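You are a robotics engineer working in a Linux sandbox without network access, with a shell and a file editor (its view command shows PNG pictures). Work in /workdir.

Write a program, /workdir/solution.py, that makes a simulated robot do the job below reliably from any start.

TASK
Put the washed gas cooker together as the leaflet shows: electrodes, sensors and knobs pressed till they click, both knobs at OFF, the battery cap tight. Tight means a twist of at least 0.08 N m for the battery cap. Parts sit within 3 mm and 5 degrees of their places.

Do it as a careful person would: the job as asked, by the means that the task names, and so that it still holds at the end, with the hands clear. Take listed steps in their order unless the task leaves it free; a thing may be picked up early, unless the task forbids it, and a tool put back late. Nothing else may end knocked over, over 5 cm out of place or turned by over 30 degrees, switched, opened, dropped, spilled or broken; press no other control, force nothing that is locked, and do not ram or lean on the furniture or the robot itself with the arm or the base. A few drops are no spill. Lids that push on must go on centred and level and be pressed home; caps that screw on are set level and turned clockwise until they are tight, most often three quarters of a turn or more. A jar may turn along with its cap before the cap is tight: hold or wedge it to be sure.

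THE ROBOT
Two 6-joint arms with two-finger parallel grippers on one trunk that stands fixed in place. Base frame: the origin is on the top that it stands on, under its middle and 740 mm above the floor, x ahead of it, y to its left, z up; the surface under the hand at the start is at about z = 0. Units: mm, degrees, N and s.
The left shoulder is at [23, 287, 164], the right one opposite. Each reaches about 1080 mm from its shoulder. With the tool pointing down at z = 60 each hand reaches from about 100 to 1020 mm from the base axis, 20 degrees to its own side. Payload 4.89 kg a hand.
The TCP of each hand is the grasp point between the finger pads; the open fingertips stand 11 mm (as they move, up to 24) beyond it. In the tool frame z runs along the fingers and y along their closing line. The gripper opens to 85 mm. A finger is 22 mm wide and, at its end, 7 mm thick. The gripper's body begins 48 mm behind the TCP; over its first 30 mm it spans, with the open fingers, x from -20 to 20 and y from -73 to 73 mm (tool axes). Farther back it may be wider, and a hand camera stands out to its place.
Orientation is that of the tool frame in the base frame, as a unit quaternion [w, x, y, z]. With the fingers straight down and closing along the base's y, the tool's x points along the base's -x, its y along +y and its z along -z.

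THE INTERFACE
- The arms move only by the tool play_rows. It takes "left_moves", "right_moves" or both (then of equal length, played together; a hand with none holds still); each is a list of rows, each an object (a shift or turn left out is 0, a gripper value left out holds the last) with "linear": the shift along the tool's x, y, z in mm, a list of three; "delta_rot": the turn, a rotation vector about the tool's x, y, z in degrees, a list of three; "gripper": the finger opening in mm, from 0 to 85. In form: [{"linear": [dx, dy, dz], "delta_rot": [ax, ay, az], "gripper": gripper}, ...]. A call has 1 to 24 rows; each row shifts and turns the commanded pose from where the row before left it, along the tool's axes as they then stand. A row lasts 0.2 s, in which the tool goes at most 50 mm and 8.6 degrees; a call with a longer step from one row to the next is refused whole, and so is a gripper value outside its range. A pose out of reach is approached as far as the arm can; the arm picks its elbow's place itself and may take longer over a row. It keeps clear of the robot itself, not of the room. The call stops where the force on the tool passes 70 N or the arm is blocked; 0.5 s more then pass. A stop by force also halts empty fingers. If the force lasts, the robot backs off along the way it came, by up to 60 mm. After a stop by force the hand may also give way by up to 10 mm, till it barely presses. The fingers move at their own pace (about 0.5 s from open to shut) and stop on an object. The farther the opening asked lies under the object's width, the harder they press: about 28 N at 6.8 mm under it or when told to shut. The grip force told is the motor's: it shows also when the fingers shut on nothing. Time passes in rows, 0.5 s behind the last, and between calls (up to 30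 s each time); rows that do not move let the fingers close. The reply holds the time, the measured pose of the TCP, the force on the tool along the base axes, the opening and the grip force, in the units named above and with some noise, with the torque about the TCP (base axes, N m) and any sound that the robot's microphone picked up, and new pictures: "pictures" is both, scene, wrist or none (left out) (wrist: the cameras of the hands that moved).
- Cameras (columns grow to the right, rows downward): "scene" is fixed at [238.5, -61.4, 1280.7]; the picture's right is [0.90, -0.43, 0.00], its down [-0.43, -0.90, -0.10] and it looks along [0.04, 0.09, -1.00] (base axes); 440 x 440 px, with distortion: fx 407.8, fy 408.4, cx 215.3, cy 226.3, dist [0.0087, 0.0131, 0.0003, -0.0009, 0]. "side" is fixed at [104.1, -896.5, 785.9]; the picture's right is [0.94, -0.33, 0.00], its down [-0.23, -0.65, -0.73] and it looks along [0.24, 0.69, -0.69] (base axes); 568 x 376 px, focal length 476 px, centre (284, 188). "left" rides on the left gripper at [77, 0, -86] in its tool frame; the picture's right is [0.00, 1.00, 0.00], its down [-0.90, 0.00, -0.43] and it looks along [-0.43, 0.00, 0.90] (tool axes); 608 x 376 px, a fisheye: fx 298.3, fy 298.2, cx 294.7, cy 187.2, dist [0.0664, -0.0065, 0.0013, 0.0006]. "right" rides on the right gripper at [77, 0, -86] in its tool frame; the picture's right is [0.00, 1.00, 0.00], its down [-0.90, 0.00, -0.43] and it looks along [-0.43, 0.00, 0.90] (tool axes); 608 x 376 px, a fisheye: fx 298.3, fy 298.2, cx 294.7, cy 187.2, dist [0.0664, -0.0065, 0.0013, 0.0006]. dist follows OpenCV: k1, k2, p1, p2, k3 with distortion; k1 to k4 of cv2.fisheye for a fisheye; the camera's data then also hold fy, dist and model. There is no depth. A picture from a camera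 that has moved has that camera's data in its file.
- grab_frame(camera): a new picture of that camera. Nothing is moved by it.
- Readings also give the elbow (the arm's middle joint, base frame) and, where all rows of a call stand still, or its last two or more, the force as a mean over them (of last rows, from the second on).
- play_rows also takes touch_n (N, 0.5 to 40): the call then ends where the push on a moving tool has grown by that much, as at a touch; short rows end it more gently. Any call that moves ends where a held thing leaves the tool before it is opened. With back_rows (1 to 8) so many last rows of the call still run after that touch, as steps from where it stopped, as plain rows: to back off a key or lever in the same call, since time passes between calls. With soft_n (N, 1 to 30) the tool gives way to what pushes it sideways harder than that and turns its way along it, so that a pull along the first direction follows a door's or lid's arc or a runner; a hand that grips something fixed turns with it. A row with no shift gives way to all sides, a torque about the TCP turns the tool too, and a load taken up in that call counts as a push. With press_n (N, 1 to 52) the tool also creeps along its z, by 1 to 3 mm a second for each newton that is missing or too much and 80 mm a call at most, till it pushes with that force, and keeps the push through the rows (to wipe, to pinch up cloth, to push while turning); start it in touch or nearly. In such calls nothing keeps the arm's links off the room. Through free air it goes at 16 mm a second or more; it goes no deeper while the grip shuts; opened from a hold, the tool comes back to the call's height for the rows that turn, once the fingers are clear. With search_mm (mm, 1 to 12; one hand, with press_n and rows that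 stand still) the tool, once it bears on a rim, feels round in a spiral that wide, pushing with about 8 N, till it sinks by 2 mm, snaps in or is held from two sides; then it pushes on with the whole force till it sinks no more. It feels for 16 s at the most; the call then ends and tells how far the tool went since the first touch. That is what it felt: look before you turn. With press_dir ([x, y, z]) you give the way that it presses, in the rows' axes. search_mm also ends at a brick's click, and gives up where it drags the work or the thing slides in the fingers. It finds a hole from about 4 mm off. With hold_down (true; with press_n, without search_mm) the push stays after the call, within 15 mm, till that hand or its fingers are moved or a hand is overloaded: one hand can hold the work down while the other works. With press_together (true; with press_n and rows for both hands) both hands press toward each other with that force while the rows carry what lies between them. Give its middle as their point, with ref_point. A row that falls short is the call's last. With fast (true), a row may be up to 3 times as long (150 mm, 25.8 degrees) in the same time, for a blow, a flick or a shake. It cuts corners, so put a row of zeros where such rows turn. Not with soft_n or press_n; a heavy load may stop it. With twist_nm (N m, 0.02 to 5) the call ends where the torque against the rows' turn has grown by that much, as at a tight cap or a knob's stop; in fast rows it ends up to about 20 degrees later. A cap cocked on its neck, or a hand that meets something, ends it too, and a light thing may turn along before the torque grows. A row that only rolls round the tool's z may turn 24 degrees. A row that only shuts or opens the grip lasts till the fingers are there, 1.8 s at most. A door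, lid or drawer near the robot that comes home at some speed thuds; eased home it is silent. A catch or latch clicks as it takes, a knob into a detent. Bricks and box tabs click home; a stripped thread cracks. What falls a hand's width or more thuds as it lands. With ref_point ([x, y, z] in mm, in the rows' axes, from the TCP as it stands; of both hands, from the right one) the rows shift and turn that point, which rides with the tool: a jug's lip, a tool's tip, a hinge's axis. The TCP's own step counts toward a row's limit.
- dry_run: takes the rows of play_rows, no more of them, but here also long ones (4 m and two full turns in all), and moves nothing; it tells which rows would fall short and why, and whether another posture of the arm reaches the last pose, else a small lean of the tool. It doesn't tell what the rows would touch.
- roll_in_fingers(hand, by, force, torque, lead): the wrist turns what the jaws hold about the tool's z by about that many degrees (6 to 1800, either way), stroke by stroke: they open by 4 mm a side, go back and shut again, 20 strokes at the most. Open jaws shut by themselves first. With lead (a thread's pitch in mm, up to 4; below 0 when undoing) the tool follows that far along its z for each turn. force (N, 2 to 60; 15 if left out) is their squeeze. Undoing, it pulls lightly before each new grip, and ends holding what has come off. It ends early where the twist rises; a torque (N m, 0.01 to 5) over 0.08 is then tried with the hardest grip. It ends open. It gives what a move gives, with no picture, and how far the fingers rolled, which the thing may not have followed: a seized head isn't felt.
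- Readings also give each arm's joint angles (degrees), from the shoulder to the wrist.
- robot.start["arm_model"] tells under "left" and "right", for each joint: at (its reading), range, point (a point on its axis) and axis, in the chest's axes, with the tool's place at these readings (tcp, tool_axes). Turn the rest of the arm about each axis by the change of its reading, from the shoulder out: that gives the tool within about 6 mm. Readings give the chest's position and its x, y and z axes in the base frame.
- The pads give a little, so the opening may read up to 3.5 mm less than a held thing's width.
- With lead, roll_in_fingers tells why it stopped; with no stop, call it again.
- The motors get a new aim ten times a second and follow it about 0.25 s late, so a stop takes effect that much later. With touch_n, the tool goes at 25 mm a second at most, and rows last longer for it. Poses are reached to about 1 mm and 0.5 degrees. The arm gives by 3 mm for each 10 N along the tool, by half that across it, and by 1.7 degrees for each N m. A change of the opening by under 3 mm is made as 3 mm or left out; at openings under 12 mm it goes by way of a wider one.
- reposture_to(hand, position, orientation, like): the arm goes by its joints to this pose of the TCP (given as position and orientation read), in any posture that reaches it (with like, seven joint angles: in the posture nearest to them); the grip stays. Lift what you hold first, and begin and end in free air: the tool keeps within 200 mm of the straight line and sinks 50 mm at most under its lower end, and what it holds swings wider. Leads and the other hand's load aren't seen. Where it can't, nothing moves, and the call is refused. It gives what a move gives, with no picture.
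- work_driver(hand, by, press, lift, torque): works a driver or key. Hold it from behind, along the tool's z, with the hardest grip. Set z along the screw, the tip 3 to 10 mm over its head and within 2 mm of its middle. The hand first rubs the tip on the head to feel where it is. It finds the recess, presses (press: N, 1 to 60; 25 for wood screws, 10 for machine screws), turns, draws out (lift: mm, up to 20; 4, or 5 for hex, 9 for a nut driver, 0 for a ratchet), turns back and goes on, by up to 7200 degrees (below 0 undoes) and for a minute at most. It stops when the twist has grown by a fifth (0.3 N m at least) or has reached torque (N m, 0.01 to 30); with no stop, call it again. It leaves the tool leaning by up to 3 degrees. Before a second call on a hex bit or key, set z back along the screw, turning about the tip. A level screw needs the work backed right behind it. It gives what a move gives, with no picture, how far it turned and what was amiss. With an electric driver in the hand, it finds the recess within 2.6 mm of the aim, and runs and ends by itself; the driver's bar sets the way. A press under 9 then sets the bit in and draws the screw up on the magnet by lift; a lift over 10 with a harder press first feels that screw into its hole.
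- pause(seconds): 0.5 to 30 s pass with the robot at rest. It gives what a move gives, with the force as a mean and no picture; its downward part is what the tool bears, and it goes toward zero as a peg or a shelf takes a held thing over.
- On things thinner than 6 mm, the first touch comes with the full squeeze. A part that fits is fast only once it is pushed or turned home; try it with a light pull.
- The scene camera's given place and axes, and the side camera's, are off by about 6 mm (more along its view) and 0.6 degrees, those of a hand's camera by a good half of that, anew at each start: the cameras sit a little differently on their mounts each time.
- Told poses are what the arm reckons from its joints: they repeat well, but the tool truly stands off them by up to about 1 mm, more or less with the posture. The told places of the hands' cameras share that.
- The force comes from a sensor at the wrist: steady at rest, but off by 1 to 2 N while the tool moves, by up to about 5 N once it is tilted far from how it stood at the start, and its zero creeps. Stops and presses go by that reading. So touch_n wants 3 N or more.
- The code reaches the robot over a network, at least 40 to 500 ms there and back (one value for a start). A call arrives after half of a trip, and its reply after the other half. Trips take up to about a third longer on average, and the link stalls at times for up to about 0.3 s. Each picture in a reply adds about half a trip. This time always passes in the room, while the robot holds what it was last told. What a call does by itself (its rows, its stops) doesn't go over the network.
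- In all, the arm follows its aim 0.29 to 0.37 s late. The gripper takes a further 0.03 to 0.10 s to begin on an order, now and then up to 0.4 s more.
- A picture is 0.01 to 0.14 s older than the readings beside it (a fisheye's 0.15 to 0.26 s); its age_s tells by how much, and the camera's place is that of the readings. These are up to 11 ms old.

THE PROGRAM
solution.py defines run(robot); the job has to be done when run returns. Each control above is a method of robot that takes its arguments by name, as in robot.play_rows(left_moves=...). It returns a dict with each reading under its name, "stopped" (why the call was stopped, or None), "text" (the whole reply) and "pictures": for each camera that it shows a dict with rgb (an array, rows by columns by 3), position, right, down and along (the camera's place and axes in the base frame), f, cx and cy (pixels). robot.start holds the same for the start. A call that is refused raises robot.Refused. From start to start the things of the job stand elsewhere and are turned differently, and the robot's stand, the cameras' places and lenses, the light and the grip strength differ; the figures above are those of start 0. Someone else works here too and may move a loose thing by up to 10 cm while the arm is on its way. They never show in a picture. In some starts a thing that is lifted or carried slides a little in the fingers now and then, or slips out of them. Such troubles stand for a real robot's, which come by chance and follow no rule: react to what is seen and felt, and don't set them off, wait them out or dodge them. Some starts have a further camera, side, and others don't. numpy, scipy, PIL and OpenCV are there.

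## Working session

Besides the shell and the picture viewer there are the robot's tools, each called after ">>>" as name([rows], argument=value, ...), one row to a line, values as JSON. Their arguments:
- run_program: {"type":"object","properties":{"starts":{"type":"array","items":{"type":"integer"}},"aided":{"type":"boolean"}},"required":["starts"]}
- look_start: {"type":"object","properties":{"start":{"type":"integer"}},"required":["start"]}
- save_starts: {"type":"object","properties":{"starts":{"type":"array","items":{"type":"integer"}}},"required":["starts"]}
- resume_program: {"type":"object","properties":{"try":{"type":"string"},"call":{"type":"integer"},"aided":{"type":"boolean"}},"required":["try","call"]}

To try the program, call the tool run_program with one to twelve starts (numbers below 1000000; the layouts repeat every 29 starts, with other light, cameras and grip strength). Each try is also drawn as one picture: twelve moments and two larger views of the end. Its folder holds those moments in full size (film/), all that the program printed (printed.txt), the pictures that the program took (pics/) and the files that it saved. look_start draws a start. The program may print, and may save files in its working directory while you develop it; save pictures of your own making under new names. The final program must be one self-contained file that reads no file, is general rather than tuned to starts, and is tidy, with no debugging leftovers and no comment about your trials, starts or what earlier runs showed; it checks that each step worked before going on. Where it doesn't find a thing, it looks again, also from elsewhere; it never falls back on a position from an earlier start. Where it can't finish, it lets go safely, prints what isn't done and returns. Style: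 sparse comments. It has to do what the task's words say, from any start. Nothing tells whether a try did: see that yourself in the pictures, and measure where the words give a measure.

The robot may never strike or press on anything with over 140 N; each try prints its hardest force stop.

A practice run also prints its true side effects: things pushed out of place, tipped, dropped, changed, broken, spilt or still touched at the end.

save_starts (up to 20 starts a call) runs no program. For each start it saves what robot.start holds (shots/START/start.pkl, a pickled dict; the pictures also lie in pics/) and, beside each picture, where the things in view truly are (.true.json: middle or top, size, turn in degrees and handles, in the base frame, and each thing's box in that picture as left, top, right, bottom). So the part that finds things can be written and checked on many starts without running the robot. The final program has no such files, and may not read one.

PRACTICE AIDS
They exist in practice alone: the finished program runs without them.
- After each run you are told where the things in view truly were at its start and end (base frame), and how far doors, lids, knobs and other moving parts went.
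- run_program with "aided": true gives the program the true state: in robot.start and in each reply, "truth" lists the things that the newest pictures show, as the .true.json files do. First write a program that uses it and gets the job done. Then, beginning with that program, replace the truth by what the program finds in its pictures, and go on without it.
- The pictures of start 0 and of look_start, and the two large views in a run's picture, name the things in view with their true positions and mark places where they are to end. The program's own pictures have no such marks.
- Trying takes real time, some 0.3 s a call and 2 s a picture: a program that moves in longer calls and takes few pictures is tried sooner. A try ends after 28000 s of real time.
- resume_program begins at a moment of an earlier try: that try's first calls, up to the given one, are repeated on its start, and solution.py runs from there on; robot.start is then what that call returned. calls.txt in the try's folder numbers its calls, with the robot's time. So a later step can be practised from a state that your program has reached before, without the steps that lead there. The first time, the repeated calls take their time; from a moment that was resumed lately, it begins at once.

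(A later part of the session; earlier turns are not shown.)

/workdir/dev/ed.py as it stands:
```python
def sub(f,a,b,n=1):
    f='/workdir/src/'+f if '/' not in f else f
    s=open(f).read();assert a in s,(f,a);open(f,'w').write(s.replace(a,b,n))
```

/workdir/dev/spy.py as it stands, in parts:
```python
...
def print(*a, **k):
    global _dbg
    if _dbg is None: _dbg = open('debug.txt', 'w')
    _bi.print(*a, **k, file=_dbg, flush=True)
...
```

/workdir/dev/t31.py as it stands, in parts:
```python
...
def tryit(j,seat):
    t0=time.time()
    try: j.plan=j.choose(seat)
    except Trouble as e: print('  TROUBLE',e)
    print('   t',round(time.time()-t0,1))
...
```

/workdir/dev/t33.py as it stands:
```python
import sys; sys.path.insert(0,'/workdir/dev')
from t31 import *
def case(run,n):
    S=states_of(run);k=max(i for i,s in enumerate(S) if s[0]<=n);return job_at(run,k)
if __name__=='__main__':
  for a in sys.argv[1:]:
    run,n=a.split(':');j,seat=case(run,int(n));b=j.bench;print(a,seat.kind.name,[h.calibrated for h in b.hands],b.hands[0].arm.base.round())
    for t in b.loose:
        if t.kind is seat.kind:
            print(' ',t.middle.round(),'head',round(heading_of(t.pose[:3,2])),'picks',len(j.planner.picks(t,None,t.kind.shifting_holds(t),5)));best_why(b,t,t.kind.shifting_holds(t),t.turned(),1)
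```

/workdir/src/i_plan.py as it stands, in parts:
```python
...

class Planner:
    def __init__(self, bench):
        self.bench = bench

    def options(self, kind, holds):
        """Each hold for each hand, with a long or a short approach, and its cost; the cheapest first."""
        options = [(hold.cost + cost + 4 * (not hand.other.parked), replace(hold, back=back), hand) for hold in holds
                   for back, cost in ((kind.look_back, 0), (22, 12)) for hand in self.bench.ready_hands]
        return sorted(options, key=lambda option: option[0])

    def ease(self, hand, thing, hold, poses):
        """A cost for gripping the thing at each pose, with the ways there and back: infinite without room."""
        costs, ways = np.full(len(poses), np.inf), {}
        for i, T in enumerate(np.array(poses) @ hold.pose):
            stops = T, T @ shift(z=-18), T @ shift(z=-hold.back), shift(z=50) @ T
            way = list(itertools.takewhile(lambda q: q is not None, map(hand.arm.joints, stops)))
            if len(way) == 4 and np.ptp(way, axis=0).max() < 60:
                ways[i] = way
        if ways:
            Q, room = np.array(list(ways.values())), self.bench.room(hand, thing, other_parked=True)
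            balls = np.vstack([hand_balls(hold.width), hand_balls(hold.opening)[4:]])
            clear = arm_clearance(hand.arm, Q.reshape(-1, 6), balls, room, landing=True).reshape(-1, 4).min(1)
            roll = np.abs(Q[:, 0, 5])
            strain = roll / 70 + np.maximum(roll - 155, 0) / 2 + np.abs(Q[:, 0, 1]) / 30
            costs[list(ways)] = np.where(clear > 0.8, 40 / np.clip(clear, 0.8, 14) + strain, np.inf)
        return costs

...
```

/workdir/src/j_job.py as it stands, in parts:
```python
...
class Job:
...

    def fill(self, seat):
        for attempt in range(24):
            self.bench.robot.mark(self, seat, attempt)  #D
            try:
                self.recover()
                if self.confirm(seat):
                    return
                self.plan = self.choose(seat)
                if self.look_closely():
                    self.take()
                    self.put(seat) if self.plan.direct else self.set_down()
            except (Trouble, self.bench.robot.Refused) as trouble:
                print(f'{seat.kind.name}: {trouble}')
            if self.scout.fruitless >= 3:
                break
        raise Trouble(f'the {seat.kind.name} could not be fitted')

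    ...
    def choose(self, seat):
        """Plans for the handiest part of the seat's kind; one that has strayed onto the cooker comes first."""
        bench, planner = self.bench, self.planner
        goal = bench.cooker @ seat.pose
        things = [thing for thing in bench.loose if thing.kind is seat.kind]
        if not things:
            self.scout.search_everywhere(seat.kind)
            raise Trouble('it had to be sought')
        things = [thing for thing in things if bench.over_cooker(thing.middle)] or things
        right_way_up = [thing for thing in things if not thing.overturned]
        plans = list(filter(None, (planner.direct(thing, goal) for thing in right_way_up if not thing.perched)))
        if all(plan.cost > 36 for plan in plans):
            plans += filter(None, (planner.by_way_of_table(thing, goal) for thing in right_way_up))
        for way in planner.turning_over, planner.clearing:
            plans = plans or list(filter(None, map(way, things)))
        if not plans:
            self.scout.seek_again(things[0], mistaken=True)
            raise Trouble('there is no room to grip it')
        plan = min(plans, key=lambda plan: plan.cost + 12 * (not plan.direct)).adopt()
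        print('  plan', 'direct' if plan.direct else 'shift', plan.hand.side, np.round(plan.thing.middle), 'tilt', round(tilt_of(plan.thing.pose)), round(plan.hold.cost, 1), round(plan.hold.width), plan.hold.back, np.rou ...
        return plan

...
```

```bash
cd /workdir && cat > /tmp/e.py <<'E'
import sys; sys.path.insert(0,'/workdir/dev')
from ed import sub
sub('i_plan.py','''        self.bench = bench

    def options''','''        self.bench = bench
        self.margin = self.MARGIN

    def options''')
sub('i_plan.py','''class Planner:
''','''class Planner:
    MARGIN = 0.8

''')
sub('i_plan.py',"np.where(clear > 0.8, 40 / np.clip(clear, 0.8, 14) + strain, np.inf)","np.where(clear > self.margin, 40 / np.clip(clear, 1, 14) + 8 * np.maximum(1 - clear, 0)\n                                         + strain, np.inf)")
sub('j_job.py','''        if not plans:
            self.scout.seek_again''','''        if not plans:
            planner.margin = max(planner.margin - 0.7, -1.5)  # the fingers feel their way down, so they may graze
            self.scout.seek_again''')
sub('j_job.py','''    def fill(self, seat):
''','''    def fill(self, seat):
        self.planner.margin = Planner.MARGIN
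''')
E
python3 /tmp/e.py;  cat > /tmp/t.py <<'E'
import sys; sys.path.insert(0,'/workdir/dev')
from t33 import *
for n in (98,101,159):
    j,seat=case('022_start42',n);j.scout.seek_again=lambda *a,**k:None
    for i in range(4):
        j.plan=None;tryit(j,seat)
        if j.plan: p=j.plan;print(why(j.bench,p.hand,p.start@p.hold.pose,p.hold.opening,p.thing));break
E
python3 /tmp/t.py
```

```text
  TROUBLE there is no room to grip it
   t 13.9
  plan shift left [247. 265.   4.] tilt 90 22.1 28 55 [-173.   40.   13.] 105.4 [162.  72.   4.] 90
   t 15.5
q=[  9. -15. 154. 131.  92. 163.] hand 5.1 ball [11. 26. 12.  0.] at [246.2 236.6  12.4] links 74 own 73 35 74
  TROUBLE there is no room to grip it
   t 14.5
  TROUBLE there is no room to grip it
   t 14.8
  TROUBLE there is no room to grip it
   t 14.7
  plan shift left [247. 266.   4.] tilt 90 15.5 31 55 [ -15. -168.   -1.] 100.3 [184. 175.   4.] 90
   t 15.4
q=[  7. -15. 153. 127.  91.  -3.] hand -0.4 ball [-11. -18.  12.   0.] at [252.1 246.3  11.9] links 71 own 31 40 73
  TROUBLE there is no room to grip it
   t 12.4
  TROUBLE there is no room to grip it
   t 12.2
  TROUBLE there is no room to grip it
   t 11.9
  plan shift left [246. 265.   5.] tilt 83 15.0 9 55 [ -57. -159.    1.] 101.8 [170. 183.   4.] 90
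   t 4.3
q=[  7. -15. 153. 126.  92. -32.] hand 8.3 ball [-6. 19. 12.  0.] at [258.8 280.1  13.5] links 74 own 49 41 62
```

```bash
cd /workdir && cat build.sh && ./build.sh dev/spy.py && wc -l src/*.py solution.py && cat dev/spy.py && ls runs | tail -20
```

```text
#!/bin/bash
cd /workdir; cat src/*.py "$@" > solution.py; python3 -m py_compile solution.py
    93 src/a_geom.py
   200 src/b_arm.py
   206 src/c_view.py
   474 src/d_parts.py
   194 src/e_find.py
   153 src/f_hand.py
    98 src/g_bench.py
   206 src/h_scout.py
   215 src/hh_track.py
   161 src/i_plan.py
   364 src/j_job.py
  2438 solution.py
  4802 total


import pickle as _pk, time as _time, builtins as _bi, os as _os, traceback as _tb
_dbg = None
def print(*a, **k):
    global _dbg
    if _dbg is None: _dbg = open('debug.txt', 'w')
    _bi.print(*a, **k, file=_dbg, flush=True)
np.set_printoptions(suppress=True, linewidth=200)
DROP = 0
CAP = 2300
def _state(job):
    b = job.bench
    return dict(cooker=b.cooker, span=b.span, things=[(t.kind.name, t.pose, t.score, t.seated, t.doubted, t.fast, t.pushed) for t in b.things],
                seats=[b.things.index(s.thing) if s.thing else None for s in b.seats],
                hands=[(h.mount, h.calibrated, h.aim, h.first_pose, b.things.index(h.held) if h.held else None, h.in_hand) for h in b.hands])
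class _TimeUp(Exception): pass
class Spy:
    def __init__(s,robot):
        global _dbg
        _dbg = None
        s._r=robot;s.start=robot.start;s.Refused=robot.Refused;s.n=0;s.f=open('log.pkl','wb');s.g=open('states.pkl','wb');s.h=open('hunts.pkl','wb');s.t=0
        _pk.dump(('start',{},robot.start,''),s.f);s.tag='';s.t0=_time.time();s.retries=0;s.drops=0;s.skipped=[];s.real=0;s.here=0
        s.rng=np.random.default_rng(int(abs(sum(robot.start['left_position']))*10+robot.start['pictures']['left']['rgb'].sum()))
    def attach(s,job):
        s.job=job;fill=job.fill;assemble=job.assemble
        def safe():
            try: assemble()
            except _TimeUp: _bi.print('TIME UP at',s.tag)
            except Trouble: raise
            except Exception: _bi.print(_tb.format_exc()[-900:])
        job.assemble=safe
        if not DROP: return
        def lenient(seat):
            i=job.bench.seats.index(seat);s.here=0
            if any(j in s.skipped for j in {8:[6],9:[7],10:[6,8],11:[7,9],17:[14],18:[15],19:[16]}.get(i,[])): return s.skipped.append(i)
            try: fill(seat)
            except Trouble as e: print('SKIP',e);s.skipped.append(i);job.scout.fruitless=0
        job.fill=lenient
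        def everywhere(kind): job.scout.fruitless=3
        job.scout.search_everywhere=everywhere
    def mark(s,job,seat,attempt):
        i=job.bench.seats.index(seat);s.tag=f'{i} {seat.kind.name}'
        if not any(t.kind is seat.kind and t.sits_at(job.bench.cooker@seat.pose) for t in job.bench.loose):
            print('==',s.tag,attempt,'#',s.n,s.t);s.retries+=attempt>0
            _pk.dump((s.n,s.t,i,_state(job)),s.g);s.g.flush()
        if s.t>CAP: raise _TimeUp
        if DROP and attempt>11: raise Trouble('too many')
    def note_hunt(s,tr,what,kind,spot,count):
        print('  hunt',what,kind.name,np.round(spot),count,'#',s.n,'cpu',round(_time.process_time()))
        _pk.dump((s.n,what,kind.name,spot,count,_state(s.job)),s.h);s.h.flush()
    def finish(s,job):
        print('END',s.n,s.t,round(_time.time()-s.t0),round(_time.process_time()))
        _bi.print('seated',sum(bool(x.thing) for x in job.bench.seats),'retries',s.retries,'drops',s.real,s.drops,'skipped',s.skipped)
    def raw(s,name,kw):
        s.n+=1
        r=getattr(s._r,name)(**kw)
        _pk.dump((name,kw,r,s.tag),s.f);s.f.flush();s.t=r.get('time_s',s.t);s.last=r
        extra={k:v for k,v in r.items() if not k.startswith(('left_','right_','chest','text','pictures','time','stopped','truth','head pan','every row','stops so far')) and 'joints allow' not in k and 'hardest' not in k}
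        if 'leant' in r.get('text',''): _bi.print('LEANT',s.n,s.tag)
        if r['stopped'] or extra: print('   #%d'%s.n,name,{k:v for k,v in kw.items() if 'moves' not in k},str(r['stopped'])[:110],extra or '')
        return r
    def __getattr__(s,name):
        def call(**kw):
            h=next((h for h in s.job.bench.hands if h.held and h.side+'_moves' in kw),None)
            if DROP and h and s.here<2 and not h.lost and not {'touch_n','press_n'}&set(kw) and len(kw[h.side+'_moves'])>=7 and s.rng.uniform()<DROP/(1+2*s.here):
                rows=[dict(r) for r in kw[h.side+'_moves']];k=s.rng.integers(2,len(rows));rows[k]['gripper']=float(min(85,h.width+12));s.drops+=1;s.here+=1
                print('  INJECT row',k,'of',len(rows))
                s.raw(name,{h.side+'_moves':rows[:k+2]})
                r=dict(s.raw(name,{h.side+'_moves':[{'gripper':0}]}));r['stopped']='the held thing left the tool'
                return r
            r=s.raw(name,kw);s.real+='left the tool' in str(r['stopped'])
            return r
        return call
021_start21
021_start22
021_start23
021_start24
021_start25
021_start26
021_start27
021_start28
022_start29
022_start30
022_start31
022_start32
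022_start33
022_start35
022_start36
022_start37
022_start38
022_start42
022_start44
022_start45
```

>>> run_program(starts=[58,59,61,62,63,64,65,66,67,68,71,73])

```text
start 58: the program ran to its end; ended at 1132 s after 353 calls; force stops 0; side effects: none; picture: runs/023_start58/film.png
truly, at the start (base frame, mm): gas cooker body middle [455.0, 11.0, 43.0], turned -91.0 degrees; large spill ring middle [190.0, 294.0, 8.0], turned 101.0 degrees; large burner head middle [272.0, -484.0, 10.0], turned 13.0 degrees; large flame ring middle [40.0, 190.0, 6.0], turned -7.0 degrees; large burner cap middle [525.0, -531.0, 7.0], turned -2.0 degrees; pan support middle [500.0, 354.0, 30.0], turned -168.0 degrees; knob bezel middle [140.0, -5.0, 4.0], turned -41.0 degrees; small spill ring middle [362.0, -335.0, 8.0], turned -120.0 degrees; small burner head middle [307.0, 470.0, 10.0], turned 83.0 degrees; small flame ring middle [193.0, -415.0, 6.0], turned -15.0 degrees; small burner cap middle [450.0, 529.0, 7.0], turned -156.0 degrees; pan support middle [580.0, -331.0, 30.0], turned 13.0 degrees; knob bezel middle [241.0, -215.0, 4.0], turned 176.0 degrees; ignition battery middle [244.0, 0.0, 29.0], turned -90.0 degrees; white spark electrode middle [257.0, 154.0, 5.0], turned 135.0 degrees; copper flame sensor middle [289.0, -123.0, 5.0], turned -90.0 degrees
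truly, at the end (base frame, mm): gas cooker body middle [455.0, 11.0, 43.0], turned -91.0 degrees; large spill ring middle [489.0, 113.0, 70.0], turned 24.0 degrees; large burner head middle [488.0, 114.0, 78.0], turned 162.0 degrees; large flame ring middle [489.0, 113.0, 89.0], turned 52.0 degrees; large burner cap middle [489.0, 113.0, 96.0], turned 87.0 degrees; pan support middle [485.0, -93.0, 92.0], turned 179.0 degrees; knob bezel middle [365.0, 116.0, 66.0], turned -42.0 degrees; small spill ring middle [484.0, -92.0, 70.0], turned -92.0 degrees; small burner head middle [485.0, -93.0, 78.0], turned 65.0 degrees; small flame ring middle [485.0, -93.0, 89.0], turned 147.0 degrees; small burner cap middle [486.0, -93.0, 96.0], turned 138.0 degrees; pan support middle [488.0, 113.0, 92.0], turned -1.0 degrees; knob bezel middle [361.0, -91.0, 66.0], turned -171.0 degrees; ignition battery middle [363.0, 12.0, 57.0], turned -91.0 degrees; white spark electrode middle [516.0, 140.0, 86.0], turned 86.0 degrees; copper flame sensor middle [515.0, 85.0, 86.0], turned -42.0 degrees
seated 20 retries 7 drops 2 0 skipped []

start 59: the program ran to its end; ended at 1189 s after 352 calls; force stops 0; side effects: none; picture: runs/023_start59/film.png
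truly, at the start (base frame, mm): gas cooker body middle [441.0, 10.0, 43.0], turned -86.0 degrees; large spill ring middle [372.0, 371.0, 8.0], turned 163.0 degrees; large burner head middle [179.0, -376.0, 10.0], turned 129.0 degrees; large flame ring middle [530.0, 527.0, 6.0], turned 67.0 degrees; large burner cap middle [403.0, -495.0, 7.0], turned -134.0 degrees; pan support middle [599.0, 359.0, 30.0], turned -97.0 degrees; knob bezel middle [23.0, 176.0, 4.0], turned 126.0 degrees; small spill ring middle [362.0, -357.0, 8.0], turned -79.0 degrees; small burner head middle [223.0, 441.0, 10.0], turned -81.0 degrees; small flame ring middle [256.0, -495.0, 6.0], turned -99.0 degrees; small burner cap middle [222.0, 505.0, 7.0], turned 89.0 degrees; pan support middle [584.0, -335.0, 30.0], turned 109.0 degrees; knob bezel middle [35.0, -140.0, 4.0], turned -132.0 degrees; ignition battery middle [139.0, -19.0, 25.0], turned -154.0 degrees; white spark electrode middle [241.0, 143.0, 5.0], turned -99.0 degrees; copper flame sensor middle [177.0, -10.0, 5.0], turned -131.0 degrees
truly, at the end (base frame, mm): gas cooker body middle [441.0, 10.0, 43.0], turned -86.0 degrees; large spill ring middle [465.0, 114.0, 70.0], turned 107.0 degrees; large burner head middle [464.0, 114.0, 78.0], turned -76.0 degrees; large flame ring middle [465.0, 114.0, 89.0], turned -81.0 degrees; large burner cap middle [465.0, 114.0, 96.0], turned -85.0 degrees; pan support middle [464.0, 115.0, 92.0], turned -86.0 degrees; knob bezel middle [357.0, -101.0, 66.0], turned -169.0 degrees; small spill ring middle [480.0, -90.0, 70.0], turned -44.0 degrees; small burner head middle [480.0, -91.0, 78.0], turned 150.0 degrees; small flame ring middle [480.0, -91.0, 89.0], turned -124.0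 degrees; small burner cap middle [480.0, -91.0, 96.0], turned 93.0 degrees; pan support middle [480.0, -91.0, 92.0], turned 95.0 degrees; knob bezel middle [342.0, 106.0, 66.0], turned -142.0 degrees; ignition battery middle [349.0, 3.0, 57.0], turned -89.0 degrees; white spark electrode middle [500.0, -67.0, 86.0], turned 96.0 degrees; gas knob middle [341.0, 105.0, 83.0], turned -86.0 degrees
seated 20 retries 7 drops 1 0 skipped []

start 61: the program ran to its end; ended at 1118 s after 343 calls; force stops 1, the hardest at 70 N; side effects: none; picture: runs/023_start61/film.png
truly, at the start (base frame, mm): gas cooker body middle [440.0, 4.0, 43.0], turned -88.0 degrees; large spill ring middle [329.0, 339.0, 8.0], turned -142.0 degrees; large burner head middle [230.0, -309.0, 10.0], turned 61.0 degrees; large flame ring middle [325.0, 509.0, 6.0], turned 129.0 degrees; large burner cap middle [501.0, -509.0, 7.0], turned -86.0 degrees; pan support middle [537.0, 342.0, 30.0], turned -73.0 degrees; knob bezel middle [93.0, 145.0, 4.0], turned 70.0 degrees; small spill ring middle [362.0, -300.0, 8.0], turned -80.0 degrees; small burner head middle [81.0, 277.0, 10.0], turned -139.0 degrees; small flame ring middle [68.0, -260.0, 6.0], turned -154.0 degrees; small burner cap middle [415.0, 543.0, 7.0], turned 58.0 degrees; pan support middle [617.0, -341.0, 30.0], turned -109.0 degrees; knob bezel middle [357.0, -424.0, 4.0], turned 160.0 degrees; ignition battery middle [174.0, 149.0, 25.0], turned 44.0 degrees; white spark electrode middle [118.0, 8.0, 5.0], turned 15.0 degrees; copper flame sensor middle [178.0, 19.0, 5.0], turned -97.0 degrees
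truly, at the end (base frame, mm): gas cooker body middle [440.0, 4.0, 43.0], turned -88.0 degrees; large spill ring middle [468.0, 107.0, 70.0], turned 130.0 degrees; large burner head middle [468.0, 108.0, 78.0], turned 48.0 degrees; large flame ring middle [468.0, 108.0, 89.0], turned 86.0 degrees; large burner cap middle [468.0, 108.0, 96.0], turned -24.0 degrees; pan support middle [468.0, 108.0, 92.0], turned -88.0 degrees; knob bezel middle [351.0, -103.0, 66.0], turned 102.0 degrees; small spill ring middle [475.0, -99.0, 70.0], turned -19.0 degrees; small burner head middle [474.0, -99.0, 78.0], turned -90.0 degrees; small burner cap middle [474.0, -98.0, 96.0], turned -163.0 degrees; pan support middle [475.0, -99.0, 92.0], turned -88.0 degrees; knob bezel middle [345.0, 104.0, 66.0], turned -123.0 degrees; ignition battery middle [347.0, 0.0, 57.0], turned 46.0 degrees; gas knob middle [344.0, 103.0, 83.0], turned -88.0 degrees; white spark electrode middle [494.0, 136.0, 86.0], turned 64.0 degrees; gas knob middle [351.0, -102.0, 83.0], turned -87.0 degrees
seated 20 retries 7 drops 1 0 skipped []

start 62: the program ran to its end; ended at 995 s after 303 calls; force stops 0; side effects: none; picture: runs/023_start62/film.png
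truly, at the start (base frame, mm): gas cooker body middle [445.0, 8.0, 43.0], turned -89.0 degrees; large spill ring middle [337.0, 326.0, 8.0], turned -92.0 degrees; large burner head middle [386.0, -500.0, 10.0], turned 110.0 degrees; large flame ring middle [692.0, 282.0, 6.0], turned -177.0 degrees; large burner cap middle [601.0, -515.0, 7.0], turned -72.0 degrees; pan support middle [532.0, 442.0, 30.0], turned 75.0 degrees; knob bezel middle [202.0, 420.0, 4.0], turned -119.0 degrees; small spill ring middle [354.0, -343.0, 8.0], turned -9.0 degrees; small burner head middle [120.0, 264.0, 10.0], turned 124.0 degrees; small flame ring middle [190.0, -435.0, 6.0], turned -143.0 degrees; small burner cap middle [363.0, 440.0, 7.0], turned 167.0 degrees; pan support middle [586.0, -344.0, 30.0], turned -160.0 degrees; knob bezel middle [90.0, -255.0, 4.0], turned -110.0 degrees; ignition battery middle [185.0, -149.0, 25.0], turned 68.0 degrees; white spark electrode middle [212.0, 111.0, 5.0], turned -149.0 degrees; copper flame sensor middle [227.0, -169.0, 5.0], turned -21.0 degrees
truly, at the end (base frame, mm): gas cooker body middle [444.0, 8.0, 43.0], turned -89.0 degrees; large spill ring middle [473.0, 111.0, 70.0], turned -166.0 degrees; large burner head middle [473.0, 111.0, 78.0], turned 171.0 degrees; large flame ring middle [473.0, 111.0, 89.0], turned -176.0 degrees; large burner cap middle [473.0, 110.0, 96.0], turned 34.0 degrees; pan support middle [479.0, -95.0, 92.0], turned 1.0 degrees; knob bezel middle [350.0, 108.0, 66.0], turned 48.0 degrees; small spill ring middle [478.0, -95.0, 70.0], turned -22.0 degrees; small burner head middle [478.0, -94.0, 78.0], turned -160.0 degrees; small flame ring middle [478.0, -94.0, 89.0], turned -34.0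 degrees; small burner cap middle [479.0, -95.0, 96.0], turned -161.0 degrees; pan support middle [473.0, 112.0, 92.0], turned -178.0 degrees; knob bezel middle [355.0, -98.0, 66.0], turned -21.0 degrees; ignition battery middle [352.0, 5.0, 57.0], turned 70.0 degrees; white spark electrode middle [500.0, -72.0, 86.0], turned 76.0 degrees; gas knob middle [355.0, -98.0, 83.0], turned -90.0 degrees
seated 20 retries 2 drops 0 0 skipped []

start 63: the program ran to its end; ended at 1078 s after 338 calls; force stops 0; side effects: none; picture: runs/023_start63/film.png
truly, at the start (base frame, mm): gas cooker body middle [449.0, 53.0, 43.0], turned -91.0 degrees; large spill ring middle [250.0, 372.0, 8.0], turned -165.0 degrees; large burner head middle [242.0, -464.0, 10.0], turned 88.0 degrees; large flame ring middle [278.0, 508.0, 6.0], turned 84.0 degrees; large burner cap middle [491.0, -426.0, 7.0], turned -102.0 degrees; pan support middle [576.0, 424.0, 30.0], turned 108.0 degrees; small spill ring middle [317.0, -310.0, 8.0], turned -77.0 degrees; small burner head middle [402.0, 542.0, 10.0], turned -105.0 degrees; small flame ring middle [55.0, -237.0, 6.0], turned 73.0 degrees; small burner cap middle [431.0, 358.0, 7.0], turned -92.0 degrees; pan support middle [611.0, -286.0, 30.0], turned 101.0 degrees; knob bezel middle [455.0, -249.0, 4.0], turned -177.0 degrees; ignition battery middle [282.0, 3.0, 25.0], turned -100.0 degrees; white spark electrode middle [168.0, 109.0, 5.0], turned 140.0 degrees; copper flame sensor middle [101.0, 142.0, 5.0], turned -124.0 degrees; gas knob middle [266.0, 250.0, 12.0], turned -89.0 degrees
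truly, at the end (base frame, mm): gas cooker body middle [449.0, 54.0, 43.0], turned -91.0 degrees; large spill ring middle [482.0, 155.0, 70.0], turned 88.0 degrees; large burner head middle [483.0, 156.0, 78.0], turned -143.0 degrees; large flame ring middle [483.0, 156.0, 89.0], turned 28.0 degrees; large burner cap middle [483.0, 155.0, 96.0], turned -74.0 degrees; pan support middle [478.0, -50.0, 92.0], turned 89.0 degrees; knob bezel middle [354.0, -48.0, 66.0], turned 29.0 degrees; small spill ring middle [477.0, -49.0, 70.0], turned -48.0 degrees; small burner head middle [477.0, -50.0, 78.0], turned -151.0 degrees; small flame ring middle [478.0, -50.0, 89.0], turned -15.0 degrees; small burner cap middle [479.0, -50.0, 96.0], turned -154.0 degrees; pan support middle [483.0, 157.0, 92.0], turned 179.0 degrees; knob bezel middle [360.0, 159.0, 66.0], turned -148.0 degrees; ignition battery middle [357.0, 56.0, 57.0], turned -131.0 degrees; white spark electrode middle [510.0, 182.0, 86.0], turned 43.0 degrees; gas knob middle [355.0, -47.0, 83.0], turned -89.0 degrees
seated 20 retries 5 drops 0 0 skipped []

start 64: the program ran to its end; ended at 1204 s after 373 calls; force stops 0; side effects: none; picture: runs/023_start64/film.png
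truly, at the start (base frame, mm): gas cooker body middle [446.0, -100.0, 43.0], turned -90.0 degrees; large spill ring middle [117.0, 145.0, 8.0], turned -111.0 degrees; large burner head middle [420.0, -678.0, 10.0], turned -2.0 degrees; large flame ring middle [448.0, 415.0, 6.0], turned -70.0 degrees; large burner cap middle [428.0, -580.0, 7.0], turned 72.0 degrees; pan support middle [568.0, 251.0, 30.0], turned -115.0 degrees; knob bezel middle [290.0, 253.0, 4.0], turned 117.0 degrees; small spill ring middle [235.0, -484.0, 8.0], turned 140.0 degrees; small burner head middle [161.0, 313.0, 10.0], turned 75.0 degrees; small flame ring middle [133.0, -619.0, 6.0], turned -7.0 degrees; small burner cap middle [416.0, 202.0, 7.0], turned 93.0 degrees; pan support middle [615.0, -470.0, 30.0], turned 158.0 degrees; knob bezel middle [393.0, -467.0, 4.0], turned 166.0 degrees; ignition battery middle [192.0, -146.0, 25.0], turned 174.0 degrees; white spark electrode middle [109.0, -68.0, 5.0], turned -65.0 degrees; copper flame sensor middle [95.0, -135.0, 5.0], turned 144.0 degrees
truly, at the end (base frame, mm): gas cooker body middle [446.0, -100.0, 43.0], turned -90.0 degrees; large spill ring middle [478.0, 3.0, 70.0], turned 159.0 degrees; large burner head middle [477.0, 3.0, 78.0], turned 73.0 degrees; large flame ring middle [477.0, 3.0, 89.0], turned -130.0 degrees; large burner cap middle [478.0, 3.0, 96.0], turned 117.0 degrees; pan support middle [477.0, -203.0, 92.0], turned -180.0 degrees; knob bezel middle [355.0, -203.0, 66.0], turned 72.0 degrees; small spill ring middle [476.0, -203.0, 70.0], turned 81.0 degrees; small burner head middle [477.0, -203.0, 78.0], turned -75.0 degrees; small flame ring middle [478.0, -203.0, 89.0], turned 82.0 degrees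; small burner cap middle [478.0, -203.0, 96.0], turned 48.0 degrees; pan support middle [478.0, 3.0, 92.0], turned -180.0 degrees; knob bezel middle [354.0, 3.0, 66.0], turned -119.0 degrees; ignition battery middle [354.0, -99.0, 57.0], turned 166.0 degrees; white spark electrode middle [499.0, -181.0, 86.0], turned 85.0 degrees; copper flame sensor middle [499.0, -225.0, 86.0], turned -77.0 degrees
LEANT 126 3 spark electrode
seated 20 retries 7 drops 1 0 skipped []

start 65: the program ran to its end; ended at 1414 s after 297 calls; force stops 0; side effects: none; picture: runs/023_start65/film.png
truly, at the start (base frame, mm): gas cooker body middle [449.0, 5.0, 43.0], turned -90.0 degrees; large spill ring middle [368.0, 316.0, 8.0], turned -87.0 degrees; large burner head middle [204.0, -282.0, 10.0], turned 20.0 degrees; large flame ring middle [203.0, 362.0, 6.0], turned 16.0 degrees; large burner cap middle [512.0, -395.0, 7.0], turned -104.0 degrees; pan support middle [635.0, 348.0, 30.0], turned 103.0 degrees; knob bezel middle [138.0, 77.0, 4.0], turned 108.0 degrees; small spill ring middle [349.0, -408.0, 8.0], turned 127.0 degrees; small burner head middle [435.0, 433.0, 10.0], turned -157.0 degrees; small flame ring middle [334.0, -541.0, 6.0], turned -50.0 degrees; small burner cap middle [320.0, 436.0, 7.0], turned -123.0 degrees; pan support middle [691.0, -356.0, 30.0], turned -55.0 degrees; knob bezel middle [518.0, -276.0, 4.0], turned 14.0 degrees; ignition battery middle [279.0, -71.0, 25.0], turned -132.0 degrees; white spark electrode middle [265.0, 145.0, 5.0], turned -101.0 degrees; copper flame sensor middle [129.0, 6.0, 5.0], turned -78.0 degrees
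truly, at the end (base frame, mm): gas cooker body middle [449.0, 5.0, 43.0], turned -90.0 degrees; large spill ring middle [368.0, 316.0, 8.0], turned -87.0 degrees; large burner head middle [204.0, -282.0, 10.0], turned 20.0 degrees; large flame ring middle [203.0, 362.0, 6.0], turned 16.0 degrees; large burner cap middle [512.0, -395.0, 7.0], turned -104.0 degrees; pan support middle [635.0, 348.0, 30.0], turned 103.0 degrees; knob bezel middle [138.0, 77.0, 4.0], turned 108.0 degrees; small spill ring middle [349.0, -408.0, 8.0], turned 127.0 degrees; small burner head middle [435.0, 433.0, 10.0], turned -157.0 degrees; small flame ring middle [334.0, -541.0, 6.0], turned -50.0 degrees; small burner cap middle [320.0, 436.0, 7.0], turned -123.0 degrees; pan support middle [691.0, -356.0, 30.0], turned -55.0 degrees; knob bezel middle [490.0, -495.0, 4.0], turned -46.0 degrees; ignition battery middle [279.0, -71.0, 25.0], turned -132.0 degrees; white spark electrode middle [265.0, 145.0, 5.0], turned -101.0 degrees; copper flame sensor middle [31.0, 41.0, 4.0], turned -130.0 degrees
Traceback (most recent call last):
  File "solution.py", line 2392, in safe
    try: assemble()
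         ~~~~~~~~^^
  File "solution.py", line 2014, in assemble
    self.fill(seat)
    ~~~~~~~~~^^^^^^
  File "solution.py", line 2024, in fill
    self.plan = self.choose(seat)
                ~~~~~~~~~~~^^^^^^
  File "solution.py", line 2071, in choose
    self.scout.seek_again(things[0], mistaken=things[0].score < 0.55)
    ~~~~~~~~~~~~~~~~~~~~~^^^^^^^^^^^^^^^^^^^^^^^^^^^^^^^^^^^^^^^^^^^^
  File "solution.py", line 1636, in seek_again
    self.mistaken += [copy.copy(thing)] * mistaken
                     ~~~~~~~~~~~~~~~~~~~^~~~~~~~~~
TypeError: can't multiply sequence by non-int of type 'numpy.bool'

seated 1 retries 5 drops 0 0 skipped []

start 66: the program ran to its end; ended at 1206 s after 399 calls; force stops 0; side effects: none; picture: runs/023_start66/film.png
truly, at the start (base frame, mm): gas cooker body middle [444.0, 64.0, 43.0], turned -89.0 degrees; large spill ring middle [410.0, 363.0, 8.0], turned -82.0 degrees; large burner head middle [191.0, -442.0, 10.0], turned -39.0 degrees; large flame ring middle [227.0, 557.0, 6.0], turned -127.0 degrees; large burner cap middle [203.0, -305.0, 7.0], turned -139.0 degrees; pan support middle [610.0, 481.0, 30.0], turned -93.0 degrees; knob bezel middle [126.0, 115.0, 4.0], turned -143.0 degrees; small spill ring middle [358.0, -319.0, 8.0], turned -89.0 degrees; small burner head middle [198.0, 368.0, 10.0], turned -31.0 degrees; small flame ring middle [357.0, -432.0, 6.0], turned -88.0 degrees; small burner cap middle [369.0, 529.0, 7.0], turned -61.0 degrees; pan support middle [648.0, -288.0, 30.0], turned 50.0 degrees; knob bezel middle [235.0, -189.0, 4.0], turned -20.0 degrees; ignition battery middle [259.0, -23.0, 25.0], turned -3.0 degrees; white spark electrode middle [127.0, 120.0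, 13.0], turned -73.0 degrees; copper flame sensor middle [202.0, -54.0, 5.0], turned -21.0 degrees
truly, at the end (base frame, mm): gas cooker body middle [444.0, 64.0, 43.0], turned -89.0 degrees; large spill ring middle [474.0, 168.0, 70.0], turned -81.0 degrees; large burner head middle [473.0, 168.0, 78.0], turned 111.0 degrees; large flame ring middle [474.0, 168.0, 89.0], turned 170.0 degrees; large burner cap middle [474.0, 168.0, 96.0], turned -168.0 degrees; pan support middle [474.0, 168.0, 92.0], turned -89.0 degrees; knob bezel middle [352.0, 166.0, 66.0], turned -113.0 degrees; small spill ring middle [478.0, -38.0, 70.0], turned -58.0 degrees; small burner head middle [476.0, -38.0, 78.0], turned 149.0 degrees; small flame ring middle [477.0, -39.0, 89.0], turned -25.0 degrees; small burner cap middle [477.0, -39.0, 96.0], turned -105.0 degrees; pan support middle [477.0, -39.0, 92.0], turned 91.0 degrees; knob bezel middle [354.0, -40.0, 66.0], turned 31.0 degrees; ignition battery middle [352.0, 64.0, 57.0], turned 13.0 degrees; gas knob middle [354.0, -40.0, 83.0], turned -88.0 degrees; white spark electrode middle [501.0, 195.0, 86.0], turned 82.0 degrees
seated 20 retries 9 drops 2 0 skipped []

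start 67: the program ran to its end; ended at 2276 s after 562 calls; force stops 0; side effects: none; picture: runs/023_start67/film.png
truly, at the start (base frame, mm): gas cooker body middle [446.0, 500.0, 43.0], turned -90.0 degrees; large spill ring middle [304.0, 818.0, 8.0], turned 177.0 degrees; large burner head middle [236.0, 99.0, 10.0], turned 12.0 degrees; large flame ring middle [355.0, 981.0, 6.0], turned -10.0 degrees; large burner cap middle [382.0, 58.0, 7.0], turned 80.0 degrees; pan support middle [572.0, 825.0, 30.0], turned 97.0 degrees; knob bezel middle [84.0, 798.0, 4.0], turned -176.0 degrees; small spill ring middle [347.0, 202.0, 8.0], turned -94.0 degrees; small burner head middle [168.0, 1009.0, 10.0], turned -151.0 degrees; small flame ring middle [84.0, 192.0, 6.0], turned -59.0 degrees; small burner cap middle [443.0, 992.0, 7.0], turned -57.0 degrees; pan support middle [543.0, 165.0, 30.0], turned -150.0 degrees; knob bezel middle [365.0, -41.0, 4.0], turned -41.0 degrees; ignition battery middle [110.0, 580.0, 25.0], turned 16.0 degrees; white spark electrode middle [176.0, 543.0, 5.0], turned 76.0 degrees; copper flame sensor middle [166.0, 478.0, 5.0], turned 90.0 degrees
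truly, at the end (base frame, mm): gas cooker body middle [446.0, 514.0, 43.0], turned -93.0 degrees; large spill ring middle [483.0, 616.0, 70.0], turned 145.0 degrees; large burner head middle [483.0, 615.0, 78.0], turned 31.0 degrees; large flame ring middle [483.0, 615.0, 89.0], turned -88.0 degrees; large burner cap middle [483.0, 615.0, 96.0], turned 111.0 degrees; pan support middle [472.0, 410.0, 92.0], turned 87.0 degrees; knob bezel middle [361.0, 623.0, 66.0], turned 121.0 degrees; small spill ring middle [472.0, 410.0, 70.0], turned -86.0 degrees; small burner head middle [472.0, 410.0, 78.0], turned 117.0 degrees; small flame ring middle [472.0, 411.0, 89.0], turned -17.0 degrees; small burner cap middle [473.0, 411.0, 96.0], turned -135.0 degrees; pan support middle [482.0, 616.0, 92.0], turned -93.0 degrees; knob bezel middle [349.0, 417.0, 66.0], turned 180.0 degrees; ignition battery middle [229.0, 757.0, 25.0], turned -115.0 degrees; white spark electrode middle [495.0, 431.0, 86.0], turned 111.0 degrees; copper flame sensor middle [493.0, 386.0, 86.0], turned 143.0 degrees
seated 20 retries 15 drops 4 0 skipped []

start 68: the program ran to its end; ended at 1332 s after 403 calls; force stops 0; side effects: pressed on wallx+ with the arm or base; picture: runs/023_start68/film.png
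truly, at the start (base frame, mm): gas cooker body middle [456.0, -105.0, 43.0], turned -92.0 degrees; large spill ring middle [119.0, 238.0, 8.0], turned -87.0 degrees; large burner head middle [308.0, -619.0, 10.0], turned -112.0 degrees; large flame ring middle [260.0, 103.0, 6.0], turned 0.0 degrees; large burner cap middle [556.0, -586.0, 7.0], turned 91.0 degrees; pan support middle [576.0, 257.0, 30.0], turned 179.0 degrees; knob bezel middle [172.0, -166.0, 4.0], turned 169.0 degrees; small spill ring middle [322.0, -398.0, 8.0], turned -85.0 degrees; small burner head middle [237.0, 285.0, 10.0], turned -173.0 degrees; small flame ring middle [199.0, -494.0, 6.0], turned 5.0 degrees; small burner cap middle [424.0, 206.0, 7.0], turned 22.0 degrees; pan support middle [535.0, -427.0, 30.0], turned -94.0 degrees; knob bezel middle [116.0, -84.0, 4.0], turned 30.0 degrees; ignition battery middle [290.0, -134.0, 25.0], turned -35.0 degrees; white spark electrode middle [195.0, -91.0, 5.0], turned -173.0 degrees; copper flame sensor middle [266.0, -222.0, 5.0], turned 117.0 degrees
truly, at the end (base frame, mm): gas cooker body middle [456.0, -105.0, 43.0], turned -92.0 degrees; large spill ring middle [489.0, -4.0, 70.0], turned 94.0 degrees; large burner head middle [490.0, -3.0, 78.0], turned -8.0 degrees; large flame ring middle [490.0, -3.0, 89.0], turned 30.0 degrees; large burner cap middle [490.0, -3.0, 96.0], turned 120.0 degrees; pan support middle [485.0, -210.0, 92.0], turned 88.0 degrees; knob bezel middle [362.0, -205.0, 66.0], turned 152.0 degrees; small spill ring middle [485.0, -208.0, 70.0], turned -39.0 degrees; small burner head middle [485.0, -209.0, 78.0], turned -159.0 degrees; small flame ring middle [485.0, -209.0, 89.0], turned 33.0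 degrees; small burner cap middle [486.0, -209.0, 96.0], turned -24.0 degrees; pan support middle [490.0, -3.0, 92.0], turned -92.0 degrees; knob bezel middle [367.0, 0.0, 66.0], turned -1.0 degrees; ignition battery middle [364.0, -102.0, 57.0], turned 5.0 degrees; white spark electrode middle [507.0, -187.0, 86.0], turned 176.0 degrees; copper flame sensor middle [516.0, -31.0, 86.0], turned 79.0 degrees
LEANT 181 6 large burner head
LEANT 182 6 large burner head
seated 20 retries 9 drops 0 0 skipped []

start 71: the program ran to its end; ended at 1108 s after 346 calls; force stops 0; side effects: none; picture: runs/023_start71/film.png
truly, at the start (base frame, mm): gas cooker body middle [456.0, 186.0, 43.0], turned -91.0 degrees; large spill ring middle [350.0, 517.0, 8.0], turned -96.0 degrees; large burner head middle [233.0, -108.0, 10.0], turned 121.0 degrees; large flame ring middle [218.0, 728.0, 6.0], turned -173.0 degrees; large burner cap middle [382.0, -110.0, 7.0], turned -77.0 degrees; pan support middle [577.0, 537.0, 30.0], turned -18.0 degrees; knob bezel middle [54.0, 543.0, 4.0], turned 77.0 degrees; small spill ring middle [110.0, -189.0, 8.0], turned -80.0 degrees; small burner head middle [237.0, 533.0, 10.0], turned -94.0 degrees; small flame ring middle [483.0, -297.0, 6.0], turned -125.0 degrees; small burner cap middle [344.0, 655.0, 7.0], turned -71.0 degrees; pan support middle [522.0, -151.0, 30.0], turned 6.0 degrees; knob bezel middle [232.0, -219.0, 4.0], turned -55.0 degrees; ignition battery middle [149.0, 243.0, 25.0], turned -37.0 degrees; white spark electrode middle [246.0, 265.0, 4.0], turned -175.0 degrees; copper flame sensor middle [172.0, 141.0, 5.0], turned -145.0 degrees
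truly, at the end (base frame, mm): gas cooker body middle [456.0, 186.0, 43.0], turned -91.0 degrees; large spill ring middle [489.0, 288.0, 70.0], turned -173.0 degrees; large burner head middle [489.0, 289.0, 78.0], turned 166.0 degrees; large flame ring middle [489.0, 289.0, 89.0], turned 96.0 degrees; large burner cap middle [490.0, 289.0, 96.0], turned -32.0 degrees; pan support middle [489.0, 289.0, 92.0], turned -1.0 degrees; knob bezel middle [363.0, 85.0, 66.0], turned -163.0 degrees; small spill ring middle [486.0, 82.0, 70.0], turned -155.0 degrees; small burner head middle [485.0, 83.0, 78.0], turned -141.0 degrees; small flame ring middle [486.0, 82.0, 89.0], turned -81.0 degrees; small burner cap middle [486.0, 82.0, 96.0], turned -132.0 degrees; pan support middle [486.0, 83.0, 92.0], turned 89.0 degrees; knob bezel middle [367.0, 291.0, 66.0], turned 49.0 degrees; ignition battery middle [364.0, 188.0, 57.0], turned 22.0 degrees; white spark electrode middle [508.0, 105.0, 86.0], turned 153.0 degrees; copper flame sensor middle [516.0, 261.0, 86.0], turned 64.0 degrees
seated 20 retries 8 drops 0 0 skipped []

start 73: the program ran to its end; ended at 288 s after 59 calls; force stops 0; side effects: pressed on wallx+ with the arm or base; picture: runs/023_start73/film.png
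truly, at the start (base frame, mm): gas cooker body middle [446.0, -100.0, 43.0], turned -90.0 degrees; large spill ring middle [384.0, 224.0, 8.0], turned -81.0 degrees; large burner head middle [95.0, -228.0, 10.0], turned -123.0 degrees; large flame ring middle [235.0, 374.0, 6.0], turned 135.0 degrees; large burner cap middle [538.0, -585.0, 7.0], turned -91.0 degrees; pan support middle [599.0, 243.0, 30.0], turned -97.0 degrees; knob bezel middle [132.0, -59.0, 4.0], turned 144.0 degrees; small spill ring middle [280.0, -603.0, 8.0], turned 12.0 degrees; small burner head middle [108.0, 229.0, 10.0], turned 28.0 degrees; small flame ring middle [234.0, -476.0, 6.0], turned 16.0 degrees; small burner cap middle [448.0, 391.0, 7.0], turned 127.0 degrees; pan support middle [426.0, -416.0, 30.0], turned -98.0 degrees; knob bezel middle [206.0, -373.0, 4.0], turned -103.0 degrees; ignition battery middle [281.0, -46.0, 25.0], turned -172.0 degrees; white spark electrode middle [172.0, 20.0, 5.0], turned -103.0 degrees; copper flame sensor middle [156.0, -127.0, 5.0], turned -136.0 degrees
truly, at the end (base frame, mm): gas cooker body middle [446.0, -100.0, 43.0], turned -90.0 degrees; large spill ring middle [384.0, 224.0, 8.0], turned -81.0 degrees; large burner head middle [95.0, -228.0, 10.0], turned -123.0 degrees; large flame ring middle [235.0, 374.0, 6.0], turned 135.0 degrees; large burner cap middle [538.0, -585.0, 7.0], turned -91.0 degrees; pan support middle [599.0, 243.0, 30.0], turned -97.0 degrees; knob bezel middle [132.0, -59.0, 4.0], turned 144.0 degrees; small spill ring middle [280.0, -603.0, 8.0], turned 12.0 degrees; small burner head middle [108.0, 229.0, 10.0], turned 28.0 degrees; small flame ring middle [234.0, -476.0, 6.0], turned 16.0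 degrees; small burner cap middle [448.0, 391.0, 7.0], turned 127.0 degrees; pan support middle [426.0, -416.0, 30.0], turned -98.0 degrees; knob bezel middle [206.0, -373.0, 4.0], turned -103.0 degrees; ignition battery middle [281.0, -46.0, 25.0], turned -172.0 degrees; white spark electrode middle [172.0, 20.0, 5.0], turned -103.0 degrees; copper flame sensor middle [504.0, -24.0, 86.0], turned 49.0 degrees
Traceback (most recent call last):
  File "solution.py", line 2392, in safe
    try: assemble()
         ~~~~~~~~^^
  File "solution.py", line 2014, in assemble
    self.fill(seat)
    ~~~~~~~~~^^^^^^
  File "solution.py", line 2024, in fill
    self.plan = self.choose(seat)
                ~~~~~~~~~~~^^^^^^
  File "solution.py", line 2071, in choose
    self.scout.seek_again(things[0], mistaken=things[0].score < 0.55)
    ~~~~~~~~~~~~~~~~~~~~~^^^^^^^^^^^^^^^^^^^^^^^^^^^^^^^^^^^^^^^^^^^^
  File "solution.py", line 1636, in seek_again
    self.mistaken += [copy.copy(thing)] * mistaken
                     ~~~~~~~~~~~~~~~~~~~^~~~~~~~~~
TypeError: can't multiply sequence by non-int of type 'numpy.bool'

LEANT 59 1 flame sensor
seated 1 retries 0 drops 0 0 skipped []
```

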